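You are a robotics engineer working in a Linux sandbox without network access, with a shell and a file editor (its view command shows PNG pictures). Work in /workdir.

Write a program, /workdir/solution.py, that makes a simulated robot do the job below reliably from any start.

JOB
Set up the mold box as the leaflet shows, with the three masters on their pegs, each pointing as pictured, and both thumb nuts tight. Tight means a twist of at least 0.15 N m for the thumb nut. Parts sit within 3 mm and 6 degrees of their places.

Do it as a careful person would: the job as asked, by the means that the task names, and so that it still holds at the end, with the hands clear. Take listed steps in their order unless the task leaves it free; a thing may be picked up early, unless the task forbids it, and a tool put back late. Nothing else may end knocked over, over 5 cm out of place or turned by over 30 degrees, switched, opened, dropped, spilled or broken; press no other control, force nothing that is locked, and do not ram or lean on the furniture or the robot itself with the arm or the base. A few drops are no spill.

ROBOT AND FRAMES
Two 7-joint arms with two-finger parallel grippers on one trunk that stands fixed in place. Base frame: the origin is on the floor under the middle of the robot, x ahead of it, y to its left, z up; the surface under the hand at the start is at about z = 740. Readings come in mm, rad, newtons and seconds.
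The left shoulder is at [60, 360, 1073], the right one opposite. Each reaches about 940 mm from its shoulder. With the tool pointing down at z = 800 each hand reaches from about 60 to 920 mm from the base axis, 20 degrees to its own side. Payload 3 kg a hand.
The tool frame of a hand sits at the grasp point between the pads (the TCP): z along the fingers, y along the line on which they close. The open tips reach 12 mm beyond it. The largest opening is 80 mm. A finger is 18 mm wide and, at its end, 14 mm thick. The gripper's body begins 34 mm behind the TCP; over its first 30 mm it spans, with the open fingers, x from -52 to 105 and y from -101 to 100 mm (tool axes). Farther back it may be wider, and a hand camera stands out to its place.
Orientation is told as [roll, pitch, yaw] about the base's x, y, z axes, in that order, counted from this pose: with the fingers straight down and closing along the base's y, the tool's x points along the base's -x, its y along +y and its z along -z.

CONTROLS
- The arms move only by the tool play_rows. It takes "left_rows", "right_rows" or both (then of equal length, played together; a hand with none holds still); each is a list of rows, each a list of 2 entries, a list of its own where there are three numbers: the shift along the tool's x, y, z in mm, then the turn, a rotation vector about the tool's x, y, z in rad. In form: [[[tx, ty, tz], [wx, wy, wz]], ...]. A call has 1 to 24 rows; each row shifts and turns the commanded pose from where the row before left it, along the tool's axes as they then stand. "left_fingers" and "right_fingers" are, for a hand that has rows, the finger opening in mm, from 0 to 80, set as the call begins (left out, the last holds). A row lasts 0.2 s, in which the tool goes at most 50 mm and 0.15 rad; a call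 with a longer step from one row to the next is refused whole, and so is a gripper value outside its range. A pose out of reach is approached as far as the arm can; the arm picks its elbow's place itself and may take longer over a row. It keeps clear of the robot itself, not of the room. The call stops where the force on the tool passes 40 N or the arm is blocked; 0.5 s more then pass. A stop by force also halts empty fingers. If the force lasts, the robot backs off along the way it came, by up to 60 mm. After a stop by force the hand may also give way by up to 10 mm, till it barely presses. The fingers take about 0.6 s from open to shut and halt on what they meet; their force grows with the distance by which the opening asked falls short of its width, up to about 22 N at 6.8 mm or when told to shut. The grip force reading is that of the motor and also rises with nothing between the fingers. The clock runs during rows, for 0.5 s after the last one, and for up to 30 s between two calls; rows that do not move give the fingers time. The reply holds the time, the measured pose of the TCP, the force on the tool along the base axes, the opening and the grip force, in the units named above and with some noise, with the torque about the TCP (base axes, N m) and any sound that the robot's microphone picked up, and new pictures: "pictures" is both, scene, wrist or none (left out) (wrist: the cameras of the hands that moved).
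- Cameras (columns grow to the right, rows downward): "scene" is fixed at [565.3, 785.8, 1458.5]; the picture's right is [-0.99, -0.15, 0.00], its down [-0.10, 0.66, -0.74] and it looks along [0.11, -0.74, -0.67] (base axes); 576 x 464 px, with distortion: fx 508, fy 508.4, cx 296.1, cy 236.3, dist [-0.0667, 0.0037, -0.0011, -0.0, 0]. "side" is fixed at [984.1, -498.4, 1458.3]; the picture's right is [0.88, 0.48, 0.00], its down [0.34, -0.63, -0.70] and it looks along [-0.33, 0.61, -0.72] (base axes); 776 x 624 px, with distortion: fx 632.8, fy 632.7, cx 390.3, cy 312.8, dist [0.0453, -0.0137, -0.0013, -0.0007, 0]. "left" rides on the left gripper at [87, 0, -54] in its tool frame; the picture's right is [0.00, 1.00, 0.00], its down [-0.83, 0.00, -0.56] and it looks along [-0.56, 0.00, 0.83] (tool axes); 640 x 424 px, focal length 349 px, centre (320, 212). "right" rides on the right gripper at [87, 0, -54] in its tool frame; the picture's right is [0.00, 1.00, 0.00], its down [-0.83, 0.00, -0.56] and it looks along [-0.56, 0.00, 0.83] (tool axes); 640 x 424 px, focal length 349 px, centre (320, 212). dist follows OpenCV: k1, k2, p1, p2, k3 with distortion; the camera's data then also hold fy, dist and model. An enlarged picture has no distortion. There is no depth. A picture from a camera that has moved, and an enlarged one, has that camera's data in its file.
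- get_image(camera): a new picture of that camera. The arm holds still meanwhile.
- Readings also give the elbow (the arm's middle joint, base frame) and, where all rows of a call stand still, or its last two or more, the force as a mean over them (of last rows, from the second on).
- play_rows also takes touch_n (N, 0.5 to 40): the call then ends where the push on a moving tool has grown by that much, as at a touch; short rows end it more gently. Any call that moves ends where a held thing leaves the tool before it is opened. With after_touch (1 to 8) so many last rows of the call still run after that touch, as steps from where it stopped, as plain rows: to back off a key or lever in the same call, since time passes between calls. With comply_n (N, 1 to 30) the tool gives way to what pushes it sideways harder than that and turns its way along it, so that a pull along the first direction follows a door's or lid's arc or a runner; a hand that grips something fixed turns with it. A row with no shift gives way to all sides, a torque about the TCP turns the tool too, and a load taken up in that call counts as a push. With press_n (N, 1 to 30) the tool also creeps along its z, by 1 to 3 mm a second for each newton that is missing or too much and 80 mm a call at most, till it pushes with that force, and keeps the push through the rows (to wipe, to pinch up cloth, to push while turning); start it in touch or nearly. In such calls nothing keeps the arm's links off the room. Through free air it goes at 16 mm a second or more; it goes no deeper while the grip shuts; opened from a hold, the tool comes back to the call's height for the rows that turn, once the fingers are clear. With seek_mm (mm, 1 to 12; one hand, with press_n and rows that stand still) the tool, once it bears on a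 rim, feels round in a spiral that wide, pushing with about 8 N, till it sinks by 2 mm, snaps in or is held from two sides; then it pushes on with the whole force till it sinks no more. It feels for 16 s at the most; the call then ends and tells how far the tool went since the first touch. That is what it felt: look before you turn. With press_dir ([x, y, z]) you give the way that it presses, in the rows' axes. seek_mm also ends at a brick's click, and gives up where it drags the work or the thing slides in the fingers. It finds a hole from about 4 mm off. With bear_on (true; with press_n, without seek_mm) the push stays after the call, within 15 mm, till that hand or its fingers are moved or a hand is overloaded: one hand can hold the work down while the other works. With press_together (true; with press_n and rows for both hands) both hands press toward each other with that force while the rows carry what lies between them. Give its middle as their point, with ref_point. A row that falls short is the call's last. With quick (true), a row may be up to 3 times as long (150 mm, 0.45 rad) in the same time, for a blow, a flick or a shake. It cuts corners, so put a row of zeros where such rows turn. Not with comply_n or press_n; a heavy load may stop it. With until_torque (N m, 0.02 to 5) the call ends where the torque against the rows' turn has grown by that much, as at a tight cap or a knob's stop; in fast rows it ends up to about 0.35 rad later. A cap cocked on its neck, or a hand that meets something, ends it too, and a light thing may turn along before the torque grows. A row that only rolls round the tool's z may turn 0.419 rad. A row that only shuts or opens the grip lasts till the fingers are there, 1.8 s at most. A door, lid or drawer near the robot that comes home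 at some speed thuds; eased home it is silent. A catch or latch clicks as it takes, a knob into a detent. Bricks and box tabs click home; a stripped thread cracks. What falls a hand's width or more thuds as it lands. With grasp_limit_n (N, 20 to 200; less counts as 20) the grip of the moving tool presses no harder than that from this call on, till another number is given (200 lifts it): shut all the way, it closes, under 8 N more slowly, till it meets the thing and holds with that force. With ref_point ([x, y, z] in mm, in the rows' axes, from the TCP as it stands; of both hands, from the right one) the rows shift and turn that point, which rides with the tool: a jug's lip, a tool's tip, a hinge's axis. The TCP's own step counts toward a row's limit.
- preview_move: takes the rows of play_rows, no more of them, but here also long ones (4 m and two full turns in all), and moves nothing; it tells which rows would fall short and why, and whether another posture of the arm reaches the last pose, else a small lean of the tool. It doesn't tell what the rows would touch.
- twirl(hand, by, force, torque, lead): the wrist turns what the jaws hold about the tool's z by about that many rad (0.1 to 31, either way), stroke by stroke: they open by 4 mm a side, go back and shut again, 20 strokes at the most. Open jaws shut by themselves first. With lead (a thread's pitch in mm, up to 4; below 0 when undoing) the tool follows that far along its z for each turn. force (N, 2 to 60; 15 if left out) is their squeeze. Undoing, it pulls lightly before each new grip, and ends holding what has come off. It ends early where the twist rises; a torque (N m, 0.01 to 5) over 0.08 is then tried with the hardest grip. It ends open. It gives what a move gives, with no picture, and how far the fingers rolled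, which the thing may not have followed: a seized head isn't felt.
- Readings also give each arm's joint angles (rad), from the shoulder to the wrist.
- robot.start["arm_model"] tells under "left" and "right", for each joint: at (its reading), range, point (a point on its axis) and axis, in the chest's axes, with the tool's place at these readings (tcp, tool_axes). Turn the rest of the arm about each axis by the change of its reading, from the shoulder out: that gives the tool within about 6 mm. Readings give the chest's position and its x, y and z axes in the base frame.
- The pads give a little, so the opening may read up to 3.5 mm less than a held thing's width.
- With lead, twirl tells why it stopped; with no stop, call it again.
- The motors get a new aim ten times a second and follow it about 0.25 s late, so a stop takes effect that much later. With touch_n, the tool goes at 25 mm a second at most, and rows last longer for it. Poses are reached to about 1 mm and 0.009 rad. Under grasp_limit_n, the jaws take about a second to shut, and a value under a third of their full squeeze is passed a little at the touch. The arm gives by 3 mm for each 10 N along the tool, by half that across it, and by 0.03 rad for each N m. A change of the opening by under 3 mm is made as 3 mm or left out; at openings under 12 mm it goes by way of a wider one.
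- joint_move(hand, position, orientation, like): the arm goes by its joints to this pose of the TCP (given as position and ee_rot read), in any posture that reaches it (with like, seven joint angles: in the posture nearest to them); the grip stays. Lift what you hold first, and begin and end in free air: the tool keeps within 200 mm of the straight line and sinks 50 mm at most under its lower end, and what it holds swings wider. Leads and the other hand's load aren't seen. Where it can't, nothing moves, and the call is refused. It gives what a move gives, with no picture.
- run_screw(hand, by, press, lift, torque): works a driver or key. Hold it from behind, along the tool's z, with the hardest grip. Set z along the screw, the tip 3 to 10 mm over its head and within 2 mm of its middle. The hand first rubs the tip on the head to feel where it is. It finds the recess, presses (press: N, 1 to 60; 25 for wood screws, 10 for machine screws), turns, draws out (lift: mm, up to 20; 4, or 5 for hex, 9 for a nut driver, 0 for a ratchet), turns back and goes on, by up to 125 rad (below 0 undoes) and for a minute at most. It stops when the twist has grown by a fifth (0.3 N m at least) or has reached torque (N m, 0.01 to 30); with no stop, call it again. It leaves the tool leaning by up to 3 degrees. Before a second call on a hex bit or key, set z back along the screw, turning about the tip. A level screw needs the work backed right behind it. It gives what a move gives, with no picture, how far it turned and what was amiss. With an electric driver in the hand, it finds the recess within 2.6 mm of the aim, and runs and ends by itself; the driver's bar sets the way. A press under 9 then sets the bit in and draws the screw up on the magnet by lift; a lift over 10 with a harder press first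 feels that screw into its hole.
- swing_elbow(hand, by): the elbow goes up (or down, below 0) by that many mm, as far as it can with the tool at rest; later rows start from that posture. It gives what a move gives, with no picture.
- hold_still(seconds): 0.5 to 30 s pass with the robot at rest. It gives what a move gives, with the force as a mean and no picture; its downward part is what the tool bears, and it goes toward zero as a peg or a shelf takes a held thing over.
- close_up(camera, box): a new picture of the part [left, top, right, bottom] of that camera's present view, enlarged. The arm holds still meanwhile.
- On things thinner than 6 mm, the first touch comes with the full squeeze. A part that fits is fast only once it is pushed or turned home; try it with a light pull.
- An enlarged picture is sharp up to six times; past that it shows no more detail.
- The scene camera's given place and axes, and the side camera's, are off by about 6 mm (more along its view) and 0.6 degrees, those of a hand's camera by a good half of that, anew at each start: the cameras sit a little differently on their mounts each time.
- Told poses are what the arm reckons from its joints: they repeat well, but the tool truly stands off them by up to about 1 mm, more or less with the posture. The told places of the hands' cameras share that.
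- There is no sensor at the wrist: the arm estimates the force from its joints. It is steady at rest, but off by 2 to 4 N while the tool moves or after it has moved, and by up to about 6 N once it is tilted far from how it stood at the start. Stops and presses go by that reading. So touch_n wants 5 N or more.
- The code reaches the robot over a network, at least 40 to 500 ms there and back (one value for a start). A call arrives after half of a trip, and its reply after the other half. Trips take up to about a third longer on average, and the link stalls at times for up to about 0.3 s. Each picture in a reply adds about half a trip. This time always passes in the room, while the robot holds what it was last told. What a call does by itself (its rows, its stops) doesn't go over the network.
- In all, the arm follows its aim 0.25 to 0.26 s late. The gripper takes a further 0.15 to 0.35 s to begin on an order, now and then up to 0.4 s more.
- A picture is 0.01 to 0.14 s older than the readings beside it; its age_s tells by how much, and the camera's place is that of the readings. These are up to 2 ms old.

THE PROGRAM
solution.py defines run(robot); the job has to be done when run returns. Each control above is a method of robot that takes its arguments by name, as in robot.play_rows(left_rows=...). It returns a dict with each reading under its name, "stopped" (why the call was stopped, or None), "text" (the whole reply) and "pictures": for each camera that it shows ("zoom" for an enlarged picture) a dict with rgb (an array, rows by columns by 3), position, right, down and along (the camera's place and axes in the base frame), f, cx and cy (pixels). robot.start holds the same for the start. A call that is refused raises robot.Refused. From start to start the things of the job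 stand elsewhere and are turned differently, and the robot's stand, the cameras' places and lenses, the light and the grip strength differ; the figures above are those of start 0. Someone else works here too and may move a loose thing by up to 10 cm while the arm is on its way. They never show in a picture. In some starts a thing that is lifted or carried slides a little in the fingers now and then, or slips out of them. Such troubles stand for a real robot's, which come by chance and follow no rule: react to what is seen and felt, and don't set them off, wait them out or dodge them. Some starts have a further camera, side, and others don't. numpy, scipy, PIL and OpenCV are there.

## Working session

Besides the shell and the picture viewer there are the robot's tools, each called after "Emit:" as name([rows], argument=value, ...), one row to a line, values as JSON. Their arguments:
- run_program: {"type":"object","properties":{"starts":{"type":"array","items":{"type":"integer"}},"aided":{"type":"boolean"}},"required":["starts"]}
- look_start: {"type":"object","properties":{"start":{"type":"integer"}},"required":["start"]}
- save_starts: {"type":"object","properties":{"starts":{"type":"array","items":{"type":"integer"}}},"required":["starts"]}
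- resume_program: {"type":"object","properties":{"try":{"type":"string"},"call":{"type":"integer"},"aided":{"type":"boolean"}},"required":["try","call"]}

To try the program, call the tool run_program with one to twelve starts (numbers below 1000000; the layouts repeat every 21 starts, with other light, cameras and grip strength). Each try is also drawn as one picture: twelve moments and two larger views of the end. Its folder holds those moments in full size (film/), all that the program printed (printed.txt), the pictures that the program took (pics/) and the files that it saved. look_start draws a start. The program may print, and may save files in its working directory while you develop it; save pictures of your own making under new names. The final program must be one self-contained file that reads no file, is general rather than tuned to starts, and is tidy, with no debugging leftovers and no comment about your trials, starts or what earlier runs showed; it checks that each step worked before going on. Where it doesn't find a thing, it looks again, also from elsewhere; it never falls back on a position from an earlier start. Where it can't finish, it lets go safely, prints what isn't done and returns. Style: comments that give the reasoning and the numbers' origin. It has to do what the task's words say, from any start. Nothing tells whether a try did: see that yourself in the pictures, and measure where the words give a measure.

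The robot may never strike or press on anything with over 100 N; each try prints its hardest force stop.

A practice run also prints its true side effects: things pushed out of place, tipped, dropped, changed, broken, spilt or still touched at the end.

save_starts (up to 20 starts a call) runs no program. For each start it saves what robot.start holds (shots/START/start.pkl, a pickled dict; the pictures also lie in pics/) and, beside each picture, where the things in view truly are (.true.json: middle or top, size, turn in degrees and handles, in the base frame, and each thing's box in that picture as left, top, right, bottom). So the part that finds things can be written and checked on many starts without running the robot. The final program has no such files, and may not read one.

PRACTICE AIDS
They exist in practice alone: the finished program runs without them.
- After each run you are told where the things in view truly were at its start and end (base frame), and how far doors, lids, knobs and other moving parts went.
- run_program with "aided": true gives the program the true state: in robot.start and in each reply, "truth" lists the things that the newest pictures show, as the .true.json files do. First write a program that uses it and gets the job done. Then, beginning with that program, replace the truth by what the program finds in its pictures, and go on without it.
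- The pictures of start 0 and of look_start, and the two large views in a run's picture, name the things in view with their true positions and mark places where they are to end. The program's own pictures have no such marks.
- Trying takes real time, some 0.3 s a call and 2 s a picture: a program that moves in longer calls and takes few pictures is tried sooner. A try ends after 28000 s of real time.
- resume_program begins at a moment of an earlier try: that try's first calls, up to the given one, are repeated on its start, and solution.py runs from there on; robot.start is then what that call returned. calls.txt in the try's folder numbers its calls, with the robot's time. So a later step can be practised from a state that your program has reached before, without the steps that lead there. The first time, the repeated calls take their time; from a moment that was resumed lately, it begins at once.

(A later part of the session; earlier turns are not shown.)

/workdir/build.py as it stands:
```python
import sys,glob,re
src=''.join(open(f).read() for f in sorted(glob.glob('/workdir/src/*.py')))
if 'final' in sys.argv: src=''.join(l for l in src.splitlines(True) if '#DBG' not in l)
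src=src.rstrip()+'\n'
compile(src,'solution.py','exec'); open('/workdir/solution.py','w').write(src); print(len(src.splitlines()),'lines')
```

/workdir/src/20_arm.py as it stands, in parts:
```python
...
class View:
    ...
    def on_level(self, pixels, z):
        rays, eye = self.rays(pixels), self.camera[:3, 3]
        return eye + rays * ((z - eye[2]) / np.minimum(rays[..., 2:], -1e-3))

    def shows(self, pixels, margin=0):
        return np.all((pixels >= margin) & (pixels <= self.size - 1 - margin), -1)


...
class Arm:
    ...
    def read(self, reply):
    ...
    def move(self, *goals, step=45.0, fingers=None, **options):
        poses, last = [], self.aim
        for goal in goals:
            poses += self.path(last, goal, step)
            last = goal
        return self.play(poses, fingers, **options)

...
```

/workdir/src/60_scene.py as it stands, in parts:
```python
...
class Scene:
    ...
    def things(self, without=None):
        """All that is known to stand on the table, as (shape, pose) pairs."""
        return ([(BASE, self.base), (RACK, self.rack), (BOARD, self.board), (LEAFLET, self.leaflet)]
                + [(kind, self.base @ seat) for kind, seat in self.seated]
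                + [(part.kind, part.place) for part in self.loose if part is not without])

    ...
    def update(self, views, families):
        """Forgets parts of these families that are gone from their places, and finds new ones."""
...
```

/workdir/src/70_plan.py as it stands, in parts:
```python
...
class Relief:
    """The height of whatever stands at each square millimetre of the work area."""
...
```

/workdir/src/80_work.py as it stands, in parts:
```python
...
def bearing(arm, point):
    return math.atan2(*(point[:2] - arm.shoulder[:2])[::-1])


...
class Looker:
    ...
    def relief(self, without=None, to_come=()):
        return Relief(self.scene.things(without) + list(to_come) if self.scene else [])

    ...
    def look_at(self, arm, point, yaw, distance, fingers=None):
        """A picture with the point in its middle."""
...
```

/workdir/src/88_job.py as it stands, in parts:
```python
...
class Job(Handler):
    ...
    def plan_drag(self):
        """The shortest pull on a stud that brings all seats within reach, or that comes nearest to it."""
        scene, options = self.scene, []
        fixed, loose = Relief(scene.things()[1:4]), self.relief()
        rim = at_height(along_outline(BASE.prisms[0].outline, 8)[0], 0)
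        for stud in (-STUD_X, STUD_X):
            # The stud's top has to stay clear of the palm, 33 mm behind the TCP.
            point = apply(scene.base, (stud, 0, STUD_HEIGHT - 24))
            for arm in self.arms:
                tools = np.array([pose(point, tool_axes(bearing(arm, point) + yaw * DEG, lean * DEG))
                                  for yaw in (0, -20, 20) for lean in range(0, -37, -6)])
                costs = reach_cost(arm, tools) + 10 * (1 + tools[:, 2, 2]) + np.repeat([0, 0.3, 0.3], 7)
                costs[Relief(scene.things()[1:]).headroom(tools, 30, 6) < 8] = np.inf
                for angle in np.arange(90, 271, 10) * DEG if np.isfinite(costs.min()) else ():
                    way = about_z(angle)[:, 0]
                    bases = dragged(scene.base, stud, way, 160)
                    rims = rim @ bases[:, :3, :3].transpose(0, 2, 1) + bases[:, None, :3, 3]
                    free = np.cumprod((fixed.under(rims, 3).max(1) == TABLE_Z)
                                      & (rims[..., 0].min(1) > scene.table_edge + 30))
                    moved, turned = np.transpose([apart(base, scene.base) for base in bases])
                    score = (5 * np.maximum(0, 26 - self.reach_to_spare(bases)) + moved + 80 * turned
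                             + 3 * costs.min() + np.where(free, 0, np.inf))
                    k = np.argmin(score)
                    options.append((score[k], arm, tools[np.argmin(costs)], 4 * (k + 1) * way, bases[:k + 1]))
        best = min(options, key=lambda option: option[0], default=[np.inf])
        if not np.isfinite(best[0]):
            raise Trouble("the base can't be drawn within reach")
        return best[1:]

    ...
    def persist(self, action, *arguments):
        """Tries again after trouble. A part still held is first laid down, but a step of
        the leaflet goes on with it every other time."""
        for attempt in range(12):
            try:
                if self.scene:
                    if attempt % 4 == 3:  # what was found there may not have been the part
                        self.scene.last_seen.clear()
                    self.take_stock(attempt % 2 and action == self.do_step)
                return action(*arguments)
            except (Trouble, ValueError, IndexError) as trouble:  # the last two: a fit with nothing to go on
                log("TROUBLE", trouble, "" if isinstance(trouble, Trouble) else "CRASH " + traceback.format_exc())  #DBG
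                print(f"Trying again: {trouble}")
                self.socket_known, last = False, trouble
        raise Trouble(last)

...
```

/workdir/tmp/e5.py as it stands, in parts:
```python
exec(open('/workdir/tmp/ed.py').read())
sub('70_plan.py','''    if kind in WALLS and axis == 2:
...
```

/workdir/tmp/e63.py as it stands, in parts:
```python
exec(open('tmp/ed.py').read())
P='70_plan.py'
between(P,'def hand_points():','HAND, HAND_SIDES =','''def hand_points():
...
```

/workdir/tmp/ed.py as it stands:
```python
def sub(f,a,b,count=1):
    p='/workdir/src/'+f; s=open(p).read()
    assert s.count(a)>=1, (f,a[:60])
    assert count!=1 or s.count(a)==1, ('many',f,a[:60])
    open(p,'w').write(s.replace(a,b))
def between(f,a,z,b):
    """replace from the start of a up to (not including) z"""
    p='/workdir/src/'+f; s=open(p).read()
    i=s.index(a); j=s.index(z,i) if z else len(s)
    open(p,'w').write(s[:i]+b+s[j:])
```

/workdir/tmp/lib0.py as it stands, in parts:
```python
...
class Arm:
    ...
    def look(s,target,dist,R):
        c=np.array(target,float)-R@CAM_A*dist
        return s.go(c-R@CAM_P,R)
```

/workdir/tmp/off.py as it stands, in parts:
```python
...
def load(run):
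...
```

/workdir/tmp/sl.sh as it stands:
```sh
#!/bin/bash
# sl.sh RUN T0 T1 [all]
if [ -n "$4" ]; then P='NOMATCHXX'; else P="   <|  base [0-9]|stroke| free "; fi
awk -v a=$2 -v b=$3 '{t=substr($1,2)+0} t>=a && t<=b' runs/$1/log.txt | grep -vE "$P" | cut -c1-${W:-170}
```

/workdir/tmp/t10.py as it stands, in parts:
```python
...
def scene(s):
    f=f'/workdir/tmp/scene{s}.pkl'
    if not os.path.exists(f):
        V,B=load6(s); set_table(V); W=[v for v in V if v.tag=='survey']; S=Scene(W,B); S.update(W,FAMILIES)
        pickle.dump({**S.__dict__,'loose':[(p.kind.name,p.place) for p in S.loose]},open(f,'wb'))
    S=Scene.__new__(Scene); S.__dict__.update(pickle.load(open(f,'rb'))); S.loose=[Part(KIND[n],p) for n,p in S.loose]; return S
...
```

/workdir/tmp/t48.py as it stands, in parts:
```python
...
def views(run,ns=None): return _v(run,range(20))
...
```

```bash
cd /workdir && grep -l twirl runs/*/calls.txt | head -20; grep -h "TIGHT" runs/02[3-7]_*/log.txt | cut -c1-200 | head -60; ls runs | wc -l; ls runs/027_start170
```

```text
runs/007_start6/calls.txt
runs/008_start12/calls.txt
runs/008_start13/calls.txt
runs/008_start18/calls.txt
runs/008_start2/calls.txt
runs/008_start5/calls.txt
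[692]   TIGHT [22.8, 22.8, 22.8, 22.8, 23.4, 24.1] [0.34, 0.47, 0.26, 0.27, 0.25]
[886]   TIGHT [22.4, 22.4, 22.4, 22.8, 22.8, 23.1, 23.8] [0.25, 0.1, 0.34, 0.4, 0.33, 0.32]
[773]   TIGHT [24.2, 24.2, 23.7, 22.9, 22.7, 23.4, 24.0] [0.09, -0.05, -0.08, 0.29, 0.28, 0.21]
[951]   TIGHT [22.6, 22.6, 22.6, 22.6, 22.6, 22.6, 22.6, 22.6, 22.6, 22.6, 22.6, 23.0, 23.8] [0.02, 0.0, -0.06, -0.06, 0.01, 0.01, 0.07, 0.11, 0.26, 0.42, 0.31, 0.3]
[874]   TIGHT [22.4, 22.7, 23.3] [0.32, 0.29]
[1072]   TIGHT [22.4, 22.4, 22.7, 22.7, 23.3] [0.39, 0.36, 0.43, 0.3]
[754]   TIGHT [24.0, 24.0, 24.0, 23.4, 22.6, 22.4, 22.6, 22.6, 22.8, 23.6] [0.29, 0.21, 0.09, 0.16, 0.38, 0.51, 0.51, 0.59, 0.42]
[944]   TIGHT [22.4, 22.6, 22.6, 22.6, 23.2, 23.8] [0.31, 0.42, 0.58, 0.36, 0.35]
[673]   TIGHT [22.6, 22.6, 22.8, 23.5, 24.0] [0.45, 0.25, 0.27, 0.4]
[873]   TIGHT [23.3, 23.5, 24.0, 24.1, 23.8, 23.0, 22.6, 22.7, 23.5, 24.0] [0.11, 0.06, -0.07, -0.17, -0.21, 0.11, 0.28, 0.1, 0.07]
[780]   TIGHT [22.6, 22.6, 22.6, 22.6, 22.8, 23.5, 24.0] [0.47, 0.49, 0.57, 0.65, 0.48, 0.42]
[1236]   TIGHT [22.8, 22.8, 23.6, 24.1] [0.5, 0.33, 0.47]
[721]   TIGHT [22.4, 22.4, 23.2, 24.0] [0.23, 0.14, 0.14]
[947]   TIGHT [22.4, 23.2, 23.6] [0.18, 0.19]
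[789]   TIGHT [23.9, 23.9, 23.9, 23.5, 22.8, 22.4, 22.4, 22.4, 22.5, 22.8, 23.3] [0.09, 0.0, 0.03, -0.19, 0.14, 0.22, 0.3, 0.26, 0.46, 0.25]
[1014]   TIGHT [22.4, 22.4, 22.4, 22.5, 22.6, 23.3] [0.24, 0.44, 0.34, 0.55, 0.5]
[720]   TIGHT [22.4, 22.4, 22.4, 22.8, 23.4] [0.36, 0.33, 0.35, 0.35]
[886]   TIGHT [22.4, 22.4, 22.4, 22.4, 22.4, 22.4, 22.8, 23.4] [0.17, 0.14, 0.26, 0.44, 0.49, 0.44, 0.4]
[762]   TIGHT [22.6, 22.6, 22.6, 23.2, 23.9] [0.11, 0.26, 0.11, 0.05]
[969]   TIGHT [23.9, 24.2, 24.2, 23.9, 23.2, 22.6, 22.6, 23.2, 23.9] [0.28, 0.07, -0.17, -0.35, 0.08, 0.22, 0.11, -0.08]
[732]   TIGHT [23.8, 23.1, 22.5, 22.5, 22.5, 22.6, 23.2, 23.8] [0.19, 0.15, 0.2, 0.3, 0.45, 0.39, 0.56]
[916]   TIGHT [22.9, 23.2, 23.8] [0.46, 0.33]
[790]   TIGHT [24.1, 23.8, 23.4, 22.4, 22.4, 22.4, 22.4, 22.4, 22.4, 23.4] [0.15, 0.04, 0.13, 0.09, 0.11, 0.25, 0.28, 0.36, 0.15]
[954]   TIGHT [23.4, 22.4, 22.4, 22.4, 23.1, 23.8] [0.18, 0.4, 0.44, 0.31, 0.2]
[946]   TIGHT [23.7, 23.5, 23.5, 23.7, 24.1, 24.2, 23.9, 23.2, 22.7, 22.7, 23.0, 23.7] [0.11, 0.14, 0.11, 0.11, 0.03, 0.1, -0.11, 0.09, 0.33, 0.26, 0.24]
[1128]   TIGHT [22.7, 23.0, 23.8] [0.37, 0.33]
[786]   TIGHT [22.6, 22.6, 22.6, 22.6, 22.6, 22.6, 22.6, 22.9, 23.8] [0.06, 0.04, 0.06, 0.25, 0.47, 0.2, 0.36, 0.33]
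[994]   TIGHT [22.6, 22.6, 22.6, 22.6, 22.9, 23.5, 24.1] [0.41, 0.37, 0.19, 0.37, 0.32, 0.12]
[828]   TIGHT [23.9, 23.9, 23.2, 22.4, 22.4, 22.4, 22.4, 22.8, 23.6] [-0.02, -0.19, -0.06, 0.17, 0.17, 0.31, 0.22, 0.1]
[1051]   TIGHT [23.9, 23.9, 23.9, 23.2, 22.4, 22.4, 22.4, 23.2, 23.9] [0.06, 0.09, 0.06, 0.22, 0.28, 0.22, 0.35, 0.32]
[748]   TIGHT [22.8, 22.8, 22.8, 22.8, 22.8, 23.8] [0.1, 0.07, 0.01, 0.26, 0.4]
[930]   TIGHT [22.8, 22.8, 22.8, 22.8, 22.8, 23.8] [0.24, 0.02, 0.05, 0.29, 0.42]
[785]   TIGHT [22.8, 22.8, 22.8, 22.8, 22.8, 23.7, 24.1] [0.23, 0.25, 0.28, 0.21, 0.19, 0.17]
[1014]   TIGHT [23.1, 23.8, 24.2] [0.25, 0.16]
[740]   TIGHT [22.6, 22.6, 22.6, 22.6, 22.6, 22.6, 23.3, 23.7] [0.03, 0.11, 0.12, 0.15, 0.1, 0.07, 0.01]
[934]   TIGHT [22.6, 22.9, 23.7] [0.47, 0.34]
[720]   TIGHT [22.7, 22.7, 23.0, 23.8] [0.17, 0.32, 0.17]
[906]   TIGHT [22.7, 22.7, 23.3, 24.0] [0.45, 0.37, 0.35]
[873]   TIGHT [22.7, 22.7, 22.7, 22.7, 22.7, 22.7, 22.7, 22.7, 23.1, 24.0] [-0.03, 0.21, 0.1, 0.14, 0.09, 0.2, 0.37, 0.19, 0.14]
[1055]   TIGHT [22.7, 22.7, 22.7, 22.9, 23.8] [0.12, 0.21, 0.13, 0.1]
[829]   TIGHT [23.2, 23.0, 23.0, 23.0, 23.2, 23.8, 24.0] [0.07, 0.12, 0.15, 0.35, 0.19, 0.31]
[1038]   TIGHT [22.6, 22.6, 22.8, 23.6] [0.37, 0.55, 0.28]
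[915]   TIGHT [22.8, 22.8, 22.8, 22.8, 22.8, 22.8, 22.8, 23.6, 23.9] [0.07, 0.09, 0.03, 0.09, 0.13, 0.21, 0.22, 0.06]
[1130]   TIGHT [23.9, 23.9, 24.3, 23.9, 23.2, 22.8, 22.8, 22.8, 23.6, 23.9] [-0.01, -0.02, -0.24, -0.17, -0.12, 0.05, 0.08, -0.11, -0.08]
[795]   TIGHT [22.3, 22.3, 22.3, 22.3, 22.6, 22.6, 22.9, 23.6] [0.09, 0.16, 0.27, 0.33, 0.3, 0.26, 0.29]
[965]   TIGHT [22.6, 22.9, 23.6] [0.43, 0.34]
[833]   TIGHT [22.5, 22.5, 22.5, 22.9, 23.5] [0.31, 0.34, 0.37, 0.25]
[1023]   TIGHT [22.5, 22.5, 22.5, 22.5, 23.1, 23.7] [0.32, 0.41, 0.4, 0.36, 0.19]
[810]   TIGHT [22.3, 22.7, 23.4] [0.62, 0.42]
[837]   TIGHT [22.6, 22.6, 22.6, 22.6, 22.9, 23.6] [0.21, 0.41, 0.33, 0.25, 0.29]
[1039]   TIGHT [22.6, 22.6, 23.2, 23.9] [0.43, 0.31, 0.18]
[816]   TIGHT [22.6, 22.6, 22.6, 23.3, 23.7] [0.28, 0.33, 0.29, 0.23]
[1067]   TIGHT [22.9, 22.6, 22.6, 22.6, 22.6, 22.9, 23.7] [0.14, 0.24, 0.25, 0.36, 0.24, 0.09]
[797]   TIGHT [22.4, 22.4, 22.4, 22.4, 22.4, 23.1, 23.8] [0.1, 0.35, 0.17, 0.33, 0.35, 0.17]
[980]   TIGHT [22.4, 22.4, 22.4, 22.4, 22.4, 23.4] [0.28, 0.19, 0.41, 0.37, 0.27]
[814]   TIGHT [23.8, 23.0, 22.6, 22.6, 22.6, 22.6, 22.6, 22.6, 23.4, 23.8] [-0.32, -0.03, 0.28, 0.09, 0.11, 0.41, 0.32, 0.3, 0.11]
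[994]   TIGHT [24.2, 24.2, 23.8, 22.6, 22.6, 22.6, 23.4, 24.2] [0.18, 0.18, -0.23, 0.41, 0.46, 0.42, 0.1]
[780]   TIGHT [22.8, 22.8, 23.1, 23.8] [0.49, 0.47, 0.3]
[952]   TIGHT [22.8, 22.8, 22.8, 22.8, 23.4, 24.1] [0.48, 0.51, 0.49, 0.33, 0.22]
[668]   TIGHT [23.2, 23.1, 23.1, 23.1, 23.1, 23.1, 23.6, 24.0, 24.1] [0.09, 0.07, 0.04, 0.1, 0.2, 0.12, 0.22, 0.15]
110
calls.txt
film
film.png
log.txt
notes.pkl
pics
printed.txt
solution.py
views.pkl
```

```bash
cd /workdir && grep -h -i -E "twirl|twist" runs/007_start6/log.txt runs/008_start*/log.txt runs/008_start*/printed.txt 2>/dev/null | cut -c1-420 | head -30; grep -h twirl runs/008_start2/calls.txt | head; ls runs | tr '\n' ' '; tail -12 runs/027_start176/calls.txt | cut -c1-200
```

```text
[507]   twirl (712.1 176.2 825.1 | -163.9 73.6 -0.4) 38.4 [-0.4   0.06 -0.11] None fingers rolled: 17.977 | strokes: 7
[570]   twirl (712.0 176.2 824.0 | -163.5 74.2 -0.5) 37.6 [-0.42 -0.03 -0.13] None fingers rolled: 15.708 | strokes: 6
[606]   twirl (712.2 175.8 824.0 | -144.4 -106.7 -1.1) 35.7 [-0.37  0.18  0.08] the twist at the wrist rose to the torque asked for fingers rolled: 4.8 | strokes: 4 | stopped: the twist at the wrist rose to the torque asked for
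[794]   twirl (566.1 193.5 843.7 | -83.9 -141.4 -7.1) 0.4 [-0.44  0.29 -0.06] the grip shut on nothing fingers rolled: 3.665 | strokes: 2 | stopped: the grip shut on nothing
[861]   twirl (566.8 196.9 833.0 | -103.0 -141.1 -24.3) 0.0 [-0.38  0.01 -0.3 ] the grip shut on nothing fingers rolled: 2.094 | strokes: 2 | stopped: the grip shut on nothing
[524]   twirl (741.8 136.3 824.5 | 167.9 -64.8 -0.4) 37.8 [ 0.1  -0.01 -0.12] stops so far: 1, the hardest at 40 N | fingers rolled: 19.722 | strokes: 7
[583]   twirl (742.1 136.2 822.0 | -160.6 79.7 0.3) 35.9 [ 0.    0.1  -0.28] stops so far: 1, the hardest at 40 N | fingers rolled: 15.882 | strokes: 6
[608]   twirl (741.9 135.9 821.2 | -179.6 3.7 -0.4) 36.3 [ 0.26 -0.05 -0.1 ] stops so far: 1, the hardest at 40 N | fingers rolled: 2.705 | strokes: 3 | stopped: the twist at the wrist rose to the torque asked for
[797]   twirl (727.7 285.1 825.4 | 176.6 34.2 1.5) 37.8 [-0.01 -0.08 -0.12] stops so far: 1, the hardest at 40 N | fingers rolled: 16.232 | strokes: 6
[858]   twirl (726.7 286.3 822.6 | 169.4 -58.9 0.8) 35.9 [ 0.21 -0.13 -0.05] stops so far: 1, the hardest at 40 N | fingers rolled: 16.755 | strokes: 6
[902]   twirl (727.0 285.3 821.0 | 167.6 64.2 -0.8) 35.5 [ 0.24  0.09 -0.12] stops so far: 1, the hardest at 40 N | fingers rolled: 5.69 | strokes: 5 | stopped: the twist at the wrist rose to the torque asked for
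[664]   twirl (774.1 29.5 824.7 | -164.4 72.7 0.3) 35.8 [-0.02  0.03  0.14] fingers rolled: 17.453 | strokes: 7
[724]   twirl (774.0 29.5 822.0 | -163.6 73.3 -0.3) 35.8 [-0.08 -0.16  0.1 ] fingers rolled: 15.708 | strokes: 6
[767]   twirl (773.9 29.3 821.9 | 155.3 90.9 0.8) 35.8 [ 0.07 -0.2   0.08] fingers rolled: 5.236 | strokes: 5 | stopped: the twist at the wrist rose to the torque asked for
[864]   twirl (626.3 43.0 826.5 | -74.9 -163.5 0.4) 37.5 [-0.08 -0.02  0.  ] fingers rolled: 5.376 | strokes: 8
[928]   twirl (624.6 44.1 825.3 | -58.2 -170.0 0.1) 38.1 [ 0.02 -0.23  0.06] fingers rolled: 4.59 | strokes: 9
[991]   twirl (625.9 43.4 823.6 | -74.6 -162.8 -0.5) 37.8 [-0.09 -0.15 -0.02] fingers rolled: 6.423 | strokes: 8
[1052]   twirl (623.5 43.4 822.6 | -64.0 -166.9 -1.0) 35.8 [-0.02  0.04  0.06] fingers rolled: 5.515 | strokes: 9
[1114]   twirl (623.3 42.8 822.0 | -63.9 -166.9 -1.2) 36.4 [ 0.06 -0.02 -0.04] fingers rolled: 6.597 | strokes: 9
[1179]   twirl (623.5 42.6 821.0 | -63.9 -165.8 -1.7) 38.1 [-0.09  0.05  0.09] fingers rolled: 6.615 | strokes: 9
[1252]   twirl (624.5 40.2 819.7 | -76.1 -159.3 -2.4) 24.1 [ 0.25 -0.25  0.08] fingers rolled: 5.934 | strokes: 9 | stopped: the arm has no room for the strokes
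[550]   twirl (745.2 -72.2 823.5 | -128.8 -124.9 0.6) 38.4 [ 0.12  0.13 -0.2 ] fingers rolled: 17.628 | strokes: 7
[612]   twirl (745.8 -72.2 821.3 | -129.8 -124.5 -0.0) 38.4 [ 0.15  0.43 -0.09] fingers rolled: 15.708 | strokes: 6
[648]   twirl (745.0 -72.4 820.9 | -7.4 179.6 0.5) 38.1 [-0.13  0.13 -0.07] fingers rolled: 5.498 | strokes: 4 | stopped: the twist at the wrist rose to the torque asked for
[737]   twirl (698.2 70.0 825.8 | 115.6 137.9 -1.1) 35.8 [ 0.36  0.31 -0.15] fingers rolled: 18.675 | strokes: 7
[797]   twirl (697.8 70.2 823.2 | -103.1 -146.7 0.3) 35.8 [ 0.01  0.32 -0.11] fingers rolled: 15.533 | strokes: 6
[831]   twirl (697.6 70.6 822.3 | 134.2 -119.8 -0.4) 35.8 [ 0.13  0.22 -0.08] fingers rolled: 3.211 | strokes: 4 | stopped: the twist at the wrist rose to the torque asked for
[590]   twirl (753.3 128.5 824.0 | 163.7 -74.6 -0.1) 38.4 [0.17 0.09 0.09] fingers rolled: 16.755 | strokes: 6
[653]   twirl (753.4 127.8 821.7 | -163.3 74.6 -0.3) 37.8 [0.17 0.04 0.12] fingers rolled: 15.708 | strokes: 6
[698]   twirl (752.6 128.3 820.5 | -179.9 3.5 -0.9) 36.6 [0.29 0.11 0.16] fingers rolled: 5.672 | strokes: 5 | stopped: the twist at the wrist rose to the torque asked for
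309 590.0 s twirl
310 653.3 s twirl
311 698.5 s twirl
333 792.4 s twirl
334 855.1 s twirl
335 898.9 s twirl
003_start0 004_start0 005_start16 005_start19 006_start0 006_start1 006_start10 006_start12 006_start13 006_start14 006_start16 006_start18 006_start2 006_start3 006_start5 006_start7 007_start6 008_start1 008_start12 008_start13 008_start18 008_start2 008_start5 009_start2 010_start0 010_start1 010_start14 010_start16 010_start17 010_start3 010_start4 010_start7 011_start16 012_start16 013_start1 014_start1 015_start1 016_start10 016_start11 016_start15 016_start16 016_start19 016_start20 016_start8 016_start9 017_start10 018_start10 019_start11 019_start16 019_start8 019_start9 020_start19 021_start100 021_start101 021_start102 021_start103 021_start104 021_start105 021_start106 021_start107 022_start105 023_start108 023_start109 023_start110 023_start111 023_start112 023_start113 023_start114 023_start115 023_start116 023_start117 023_start126 023_start128 024_start110 025_start118 025_start119 025_start120 025_start121 025_start122 025_start123 025_start124 025_start125 025_start127 025_start131 025_start152 025_start173 026_start134 026_start139 026_start141 026_start146 026_start147 026_start149 026_start150 026_start153 026_start158 026_start160 026_start162 026_start167 027_start133 027_start136 027_start138 027_start140 027_start142 027_start144 027_start145 027_start155 027_start168 027_start170 027_start176 027_start183 482 817.7 s play_rows
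483 818.7 s play_rows
484 819.7 s play_rows
485 820.6 s play_rows
486 822.2 s play_rows
487 823.4 s play_rows
488 824.6 s play_rows
489 824.7 s get_image
490 827.9 s play_rows
491 827.9 s get_image
492 831.9 s play_rows
493 832.0 s get_image
```

```bash
cd /workdir && awk '$2>780 && $2<803' runs/027_start170/calls.txt; W=220 bash tmp/sl.sh 027_start170 770 802 all | tail -40; grep -n "TIGHT" runs/02[3-7]_*/log.txt | grep -F -- "-0.24, -0.17"
```

```text
421 786.6 s play_rows
422 787.7 s play_rows
423 788.9 s play_rows
424 790.0 s play_rows
425 791.3 s play_rows
426 792.5 s play_rows
427 794.9 s play_rows
428 796.3 s play_rows
429 797.6 s play_rows
430 797.8 s get_image
431 801.2 s play_rows
432 801.4 s get_image
[772]   stroke 27.7 (758.1 128.3 820.9  24.1 [-2.7 -1.5  0. ] -0.04
[787]   stroke 30.2 (759.0 127.8 821.8  22.7 [-0.2 -2.5  0.9] -0.04
[792]   TIGHT [22.7, 22.7, 22.7, 22.7, 23.4, 24.1] [0.07, 0.12, 0.12, 0.07, 0.15]
[798]   base 95 0.99/357 (-0.1 0.3 -0.0 | -0.1 -0.0 -0.1) 
[801]    at left [ 0.108  0.689  0.239  1.466 -0.176  1.004 -0.73 ]
[801]   base 96 0.99/305 (-0.4 0.2 -0.2 | 0.0 0.2 0.1) 
[801]   confirm thumb nut 95 0.95 0.85/128 (-0.2 0.1 0.4 | -0.2 0.1 -0.7) 
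[801] STEP thumb nut (75.0 0.0 49.5 | 0.0 0.0 0.0)
[801]  grasp thumb nut left cost 0.2 grip (0.0 0.0 15.5 | -0.0 -0.0 -90.0) open 45
runs/025_start131/log.txt:383:[1130]   TIGHT [23.9, 23.9, 24.3, 23.9, 23.2, 22.8, 22.8, 22.8, 23.6, 23.9] [-0.01, -0.02, -0.24, -0.17, -0.12, 0.05, 0.08, -0.11, -0.08]
```

```bash
cd /workdir && cat > solution.py <<'EOF'
def run(robot):
    def show(tag):
        T = robot.get_image(camera='left').get('truth') or []
        print(tag, [(t['name'], t['centre'], t['yaw']) for t in T if 'thumb' in t['name'] or 'base' in t['name']])
    show('before')
    for torque in (0.15, 0.25, 0.4):
        r = robot.twirl(hand='left', by=0.8, force=22, torque=torque, lead=1.25)
        print(torque, r['stopped'], [l for l in r['text'].splitlines() if 'roll' in l or 'torque' in l])
        show('after')
    r = robot.twirl(hand='left', by=-0.8, force=22, torque=0.15, lead=-1.25)
    print('undo', r['stopped'], [l for l in r['text'].splitlines() if 'roll' in l or 'torque' in l])
    show('after undo')
EOF
```

```text
(no output)
```

Emit:
resume_program(try="027_start170", call=427, aided=true)

```text
start 170: the program ran to its end; ended at 842 s after 9 calls; force stops 0; side effects: none; picture: runs/028_start170/film.png
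truly, at the start (base frame, mm): mold base middle [742.0, 201.0, 779.0], turned 104.0 degrees; heart master middle [889.0, -54.0, 748.0], turned -6.0 degrees; star master middle [563.0, 252.0, 748.0], turned 147.0 degrees; drop master middle [590.0, 94.0, 748.0], turned 50.0 degrees; short wall middle [674.0, 440.0, 769.0], turned -90.0 degrees; long wall middle [728.0, 440.0, 769.0], turned -90.0 degrees; clamp bar middle [714.0, -144.0, 747.0], turned -14.0 degrees; short wall middle [782.0, 440.0, 769.0], turned -90.0 degrees; long wall middle [836.0, 440.0, 769.0], turned -90.0 degrees; clamp bar middle [900.0, 195.0, 747.0], turned 90.0 degrees; thumb nut middle [528.0, -14.0, 747.0], turned -54.0 degrees; thumb nut middle [724.0, -28.0, 755.0], turned -163.0 degrees
truly, at the end (base frame, mm): mold base middle [741.0, 200.0, 779.0], turned 104.0 degrees; heart master middle [749.0, 168.0, 764.0], turned 104.0 degrees; star master middle [740.0, 200.0, 764.0], turned 105.0 degrees; drop master middle [731.0, 233.0, 764.0], turned 104.0 degrees; short wall middle [755.0, 146.0, 772.0], turned -166.0 degrees; long wall middle [776.0, 209.0, 772.0], turned -76.0 degrees; clamp bar middle [759.0, 127.0, 799.0], turned -166.0 degrees; short wall middle [728.0, 255.0, 772.0], turned 14.0 degrees; long wall middle [707.0, 192.0, 772.0], turned -76.0 degrees; clamp bar middle [724.0, 273.0, 799.0], turned 14.0 degrees; thumb nut middle [759.0, 128.0, 813.0], turned 33.0 degrees; thumb nut middle [724.0, -28.0, 755.0], turned -163.0 degrees; leaflet middle [1053.0, 197.0, 873.0], turned -82.0 degrees
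before [('mold base', [741.0, 200.0, 779.0], 104.0), ('thumb nut', [759.0, 127.0, 813.0], 34.0), ('thumb nut', [724.0, -28.0, 755.0], -163.0)]
0.15 None ['left_wrist_torque: [0.29, 0.11, 0.15]', 'right_wrist_torque: [-0.14, 0.12, 0.1]', 'fingers rolled: 0.803']
after [('mold base', [741.0, 200.0, 779.0], 104.0), ('thumb nut', [759.0, 128.0, 813.0], 33.0), ('thumb nut', [724.0, -28.0, 755.0], -163.0)]
0.25 the twist at the wrist rose to the torque asked for ['left_wrist_torque: [0.11, 0.04, 0.13]', 'right_wrist_torque: [-0.15, 0.1, 0.12]', 'fingers rolled: 0.192', 'stopped: the twist at the wrist rose to the torque asked for']
after [('mold base', [741.0, 200.0, 779.0], 104.0), ('thumb nut', [759.0, 128.0, 813.0], 32.0), ('thumb nut', [724.0, -28.0, 755.0], -163.0)]
0.4 None ['left_wrist_torque: [0.13, 0.02, 0.03]', 'right_wrist_torque: [-0.13, 0.12, 0.12]', 'fingers rolled: 0.803']
after [('mold base', [741.0, 200.0, 779.0], 104.0), ('thumb nut', [759.0, 128.0, 813.0], 30.0), ('thumb nut', [724.0, -28.0, 755.0], -163.0)]
undo the twist at the wrist rose to the torque asked for ['left_wrist_torque: [0.03, 0.09, -0.05]', 'right_wrist_torque: [-0.12, 0.13, 0.11]', 'fingers rolled: -0.017', 'stopped: the twist at the wrist rose to the torque asked for']
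after undo [('mold base', [741.0, 200.0, 779.0], 104.0), ('thumb nut', [759.0, 128.0, 813.0], 33.0), ('thumb nut', [724.0, -28.0, 755.0], -163.0)]
```

```bash
cd /workdir && python build.py final && awk 'length>120{print FILENAME": "FNR": "length}' solution.py; grep -n "stop = arm.move(\*tools" -A3 src/88_job.py; cat tmp/ed.py; ls tmp/*.png | head -50; ls pics | head
```

```text
2467 lines
solution.py: 1557: 124
solution.py: 1864: 124
190:            stop = arm.move(*tools[1:], step=1, touch_n=14)
191-            log("  led", stop, fmt(arm.at, tools[-1]), arm.force)  #DBG
192-            self.check(arm, None)
193-
def sub(f,a,b,count=1):
    p='/workdir/src/'+f; s=open(p).read()
    assert s.count(a)>=1, (f,a[:60])
    assert count!=1 or s.count(a)==1, ('many',f,a[:60])
    open(p,'w').write(s.replace(a,b))
def between(f,a,z,b):
    """replace from the start of a up to (not including) z"""
    p='/workdir/src/'+f; s=open(p).read()
    i=s.index(a); j=s.index(z,i) if z else len(s)
    open(p,'w').write(s[:i]+b+s[j:])
tmp/m1.png
tmp/m2.png
tmp/rect_005_start16.png
tmp/rect_005_start19.png
```

```bash
cd /workdir && cat > tmp/lint.py <<'EOF'
import ast,collections,re
src=open('/workdir/solution.py').read(); tree=ast.parse(src)
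loads=collections.Counter(n.id for n in ast.walk(tree) if isinstance(n,ast.Name) and isinstance(n.ctx,ast.Load))
attrs=collections.Counter(n.attr for n in ast.walk(tree) if isinstance(n,ast.Attribute) and isinstance(n.ctx,ast.Load))
for n in tree.body:
    names=[]
    if isinstance(n,(ast.FunctionDef,ast.ClassDef)): names=[n.name]
    elif isinstance(n,ast.Assign): names=[x.id for t in n.targets for x in ast.walk(t) if isinstance(x,ast.Name)]
    elif isinstance(n,(ast.Import,ast.ImportFrom)): names=[(a.asname or a.name).split('.')[0] for a in n.names]
    for m in names:
        if not loads[m] and m!='run': print('unused top',m,n.lineno)
    if isinstance(n,ast.ClassDef):
        for f in n.body:
            if isinstance(f,ast.FunctionDef) and not f.name.startswith('__') and not attrs[f.name]: print('unused method',n.name,f.name)
for n in ast.walk(tree):
    if isinstance(n,ast.Attribute) and isinstance(n.ctx,ast.Store) and not attrs[n.attr]: print('attr never read',n.attr,n.lineno)
import builtins
top=set(dir(builtins))
for n in tree.body:
    if isinstance(n,(ast.FunctionDef,ast.ClassDef)): top.add(n.name)
    elif isinstance(n,ast.Assign): top|={x.id for t in n.targets for x in ast.walk(t) if isinstance(x,ast.Name)}
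    elif isinstance(n,(ast.Import,ast.ImportFrom)): top|={(a.asname or a.name).split('.')[0] for a in n.names}
fs=[n for n in tree.body if isinstance(n,ast.FunctionDef)]+[f for n in tree.body if isinstance(n,ast.ClassDef) for f in n.body if isinstance(f,ast.FunctionDef)]
for f in fs:
    st={x.id for x in ast.walk(f) if isinstance(x,ast.Name) and isinstance(x.ctx,ast.Store)}|{x.arg for x in ast.walk(f) if isinstance(x,ast.arg)}|{x.name for x in ast.walk(f) if isinstance(x,(ast.FunctionDef,ast.ExceptHandler)) and x is not f and x.name}
    ld={x.id for x in ast.walk(f) if isinstance(x,ast.Name) and isinstance(x.ctx,ast.Load)}
    for v in st-ld-{'_','self'}: print('unused local',f.name,v,f.lineno)
    for v in ld-st-top: print('UNDEFINED',f.name,v,f.lineno)
for i,l in enumerate(src.splitlines(),1):
    if len(l)>120 or l!=l.rstrip(): print('line',i,len(l))
for m in re.finditer(r'\n\n\n\n',src): print('blank',src[:m.start()].count('\n'))
EOF
python tmp/lint.py
```

```text
unused method View on_level
attr never read force 177
unused local from_above total 876
unused local plan_drag loose 2128
unused local lead_in stop 2263
line 1557 124
line 1864 124
```

```bash
cd /workdir && grep -n "on_level\|\.force\b" src/*.py | cut -c1-170; sed -n '1557p;1864p' solution.py; tail -3 src/80_work.py; ls runs/027_start176/pics | head -20
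```

```text
src/20_arm.py:41:    def on_level(self, pixels, z):
src/20_arm.py:83:        self.force = np.array(reply[self.name + "_force"], float)
src/85_job.py:81:            log("  lifted", arm.force, arm.torque)  #DBG
src/85_job.py:219:            log("  taken", taker.opening, kind.widths[k], fmt(taker.at, place @ kind.grips[k]), taker.force)  #DBG
src/88_job.py:166:        log("  in", fmt(arm.at @ load.place, scene.base @ seat), arm.force)  #DBG
src/88_job.py:191:            log("  led", stop, fmt(arm.at, tools[-1]), arm.force)  #DBG
src/88_job.py:205:            log("  down", force, "%.1f" % (arm.at[2, 3] - level), arm.force)  #DBG
src/88_job.py:210:                log("  sought %.1f" % (arm.at[2, 3] - level), arm.force)  #DBG
src/88_job.py:269:            log("  stroke %.1f" % run, fmt(arm.at)[:19], arm.opening, arm.force, arm.torque[2])  #DBG
            for centre in centres for up in range(0, 25, 4) for yaw in range(0, 360, 12) for lean in (0, 20, -20, -32, -42)]
            scene.update([self.look_at(arm, point, bearing(arm, point) + off, 330, 80) for off in (-0.9, 0, 0.9)], [family])
        for shift, least in ((0, 1), (40, 0)):
            if scene.missing(kind, least) > 0:
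                scene.update([view for arm in self.arms for view in self.overview(arm, shift)], [family])
000_left.json
000_left.png
000_right.json
000_right.png
000_scene.json
000_scene.png
000_side.json
000_side.png
003_left.json
003_left.png
006_left.json
006_left.png
008_left.json
008_left.png
010_left.json
010_left.png
014_right.json
014_right.png
016_right.json
016_right.png
```

```bash
cd /workdir && cp -r src tmp/src_027 && cat > tmp/e1.py <<'EOF'
exec(open('/workdir/tmp/ed.py').read())
between('20_arm.py','    def on_level(self','    def shows(self','')
sub('20_arm.py','''        self.force = np.array(reply[self.name + "_force"], float)\n''','''        self.force = np.array(reply[self.name + "_force"], float)  #DBG\n''')
sub('88_job.py','''            stop = arm.move(*tools[1:], step=1, touch_n=14)
            log("  led", stop, fmt(arm.at, tools[-1]), arm.force)  #DBG
''','''            arm.move(*tools[1:], step=1, touch_n=14)  # a touch here is sorted out as it is lowered further
            log("  led", arm.reply["stopped"], fmt(arm.at, tools[-1]), arm.force)  #DBG
''')
sub('88_job.py','''        fixed, loose = Relief(scene.things()[1:4]), self.relief()
''','''        fixed = Relief(scene.things()[1:4])
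''')
sub('70_plan.py','''            for centre in centres for up in range(0, 25, 4) for yaw in range(0, 360, 12) for lean in (0, 20, -20, -32, -42)]
''','''            for centre in centres for up in range(0, 25, 4)
            for yaw in range(0, 360, 12) for lean in (0, 20, -20, -32, -42)]
''')
sub('80_work.py','''            scene.update([self.look_at(arm, point, bearing(arm, point) + off, 330, 80) for off in (-0.9, 0, 0.9)], [family])
''','''            views = [self.look_at(arm, point, bearing(arm, point) + off, 330, 80) for off in (-0.9, 0, 0.9)]
            scene.update(views, [family])
''')
open('/workdir/src/80_work.py','a').write('\n\n')
sub('88_job.py','''            except (Trouble, ValueError, IndexError) as trouble:  # the last two: a fit with nothing to go on
''','''            # The errors beside Trouble come of a picture in which a fit has nothing to go on.
            except (Trouble, ValueError, IndexError, cv2.error) as trouble:
''')
open('/workdir/src/01_head.py','w').write('''"""Sets up the mold box: three masters on their pegs, four walls, two clamp bars, two thumb nuts.

All seeing is done with the hand cameras, which are first calibrated on the base and on their own
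fingers. Each thing is found by its colour and then placed by fitting its edges in several views.
The masters' pegs and directions are read from the leaflet's drawing. For each part a grip is
chosen that the arm can reach both where the part lies and at its seat; failing that, the part is
set aside or passed to the other hand. It is lined up by sight, lowered by touch and checked from
two sides. After a slip, or when a thing has been moved, the step begins again with a fresh look.
"""

''')
EOF
python tmp/e1.py && python build.py final && python tmp/lint.py; head -14 solution.py; python - <<'EOF'
import pickle,glob,cv2
fh=open('/workdir/runs/027_start176/views.pkl','rb'); V=[]
try:
    while True: V.append(pickle.load(fh))
except EOFError: pass
for k in (12,13): cv2.imwrite(f'/workdir/tmp/v{k}.png',cv2.imdecode(V[k]['png'],1)[...,::-1])
EOF
ls runs/027_start176/pics | sed -n 20,44p; ls pics shots | head -30
```

```text
2477 lines
unused local from_above total 881
"""Sets up the mold box: three masters on their pegs, four walls, two clamp bars, two thumb nuts.

All seeing is done with the hand cameras, which are first calibrated on the base and on their own
fingers. Each thing is found by its colour and then placed by fitting its edges in several views.
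The masters' pegs and directions are read from the leaflet's drawing. For each part a grip is
chosen that the arm can reach both where the part lies and at its seat; failing that, the part is
set aside or passed to the other hand. It is lined up by sight, lowered by touch and checked from
two sides. After a slip, or when a thing has been moved, the step begins again with a fresh look.
"""

import collections
import copy
import math

016_right.png
019_right.json
019_right.png
021_right.json
021_right.png
024_right.json
024_right.png
026_right.json
026_right.png
030_left.json
030_left.png
033_left.json
033_left.png
036_left.json
036_left.png
037_zoom.json
037_zoom.png
040_left.json
040_left.png
042_left.json
042_left.png
048_left.json
048_left.png
055_zoom.json
055_zoom.png
pics:

shots:
0
1
10
11
12
13
14
15
16
17
18
19
2
20
21
22
23
24
25
26
27
28
29
3
30
31
32
```

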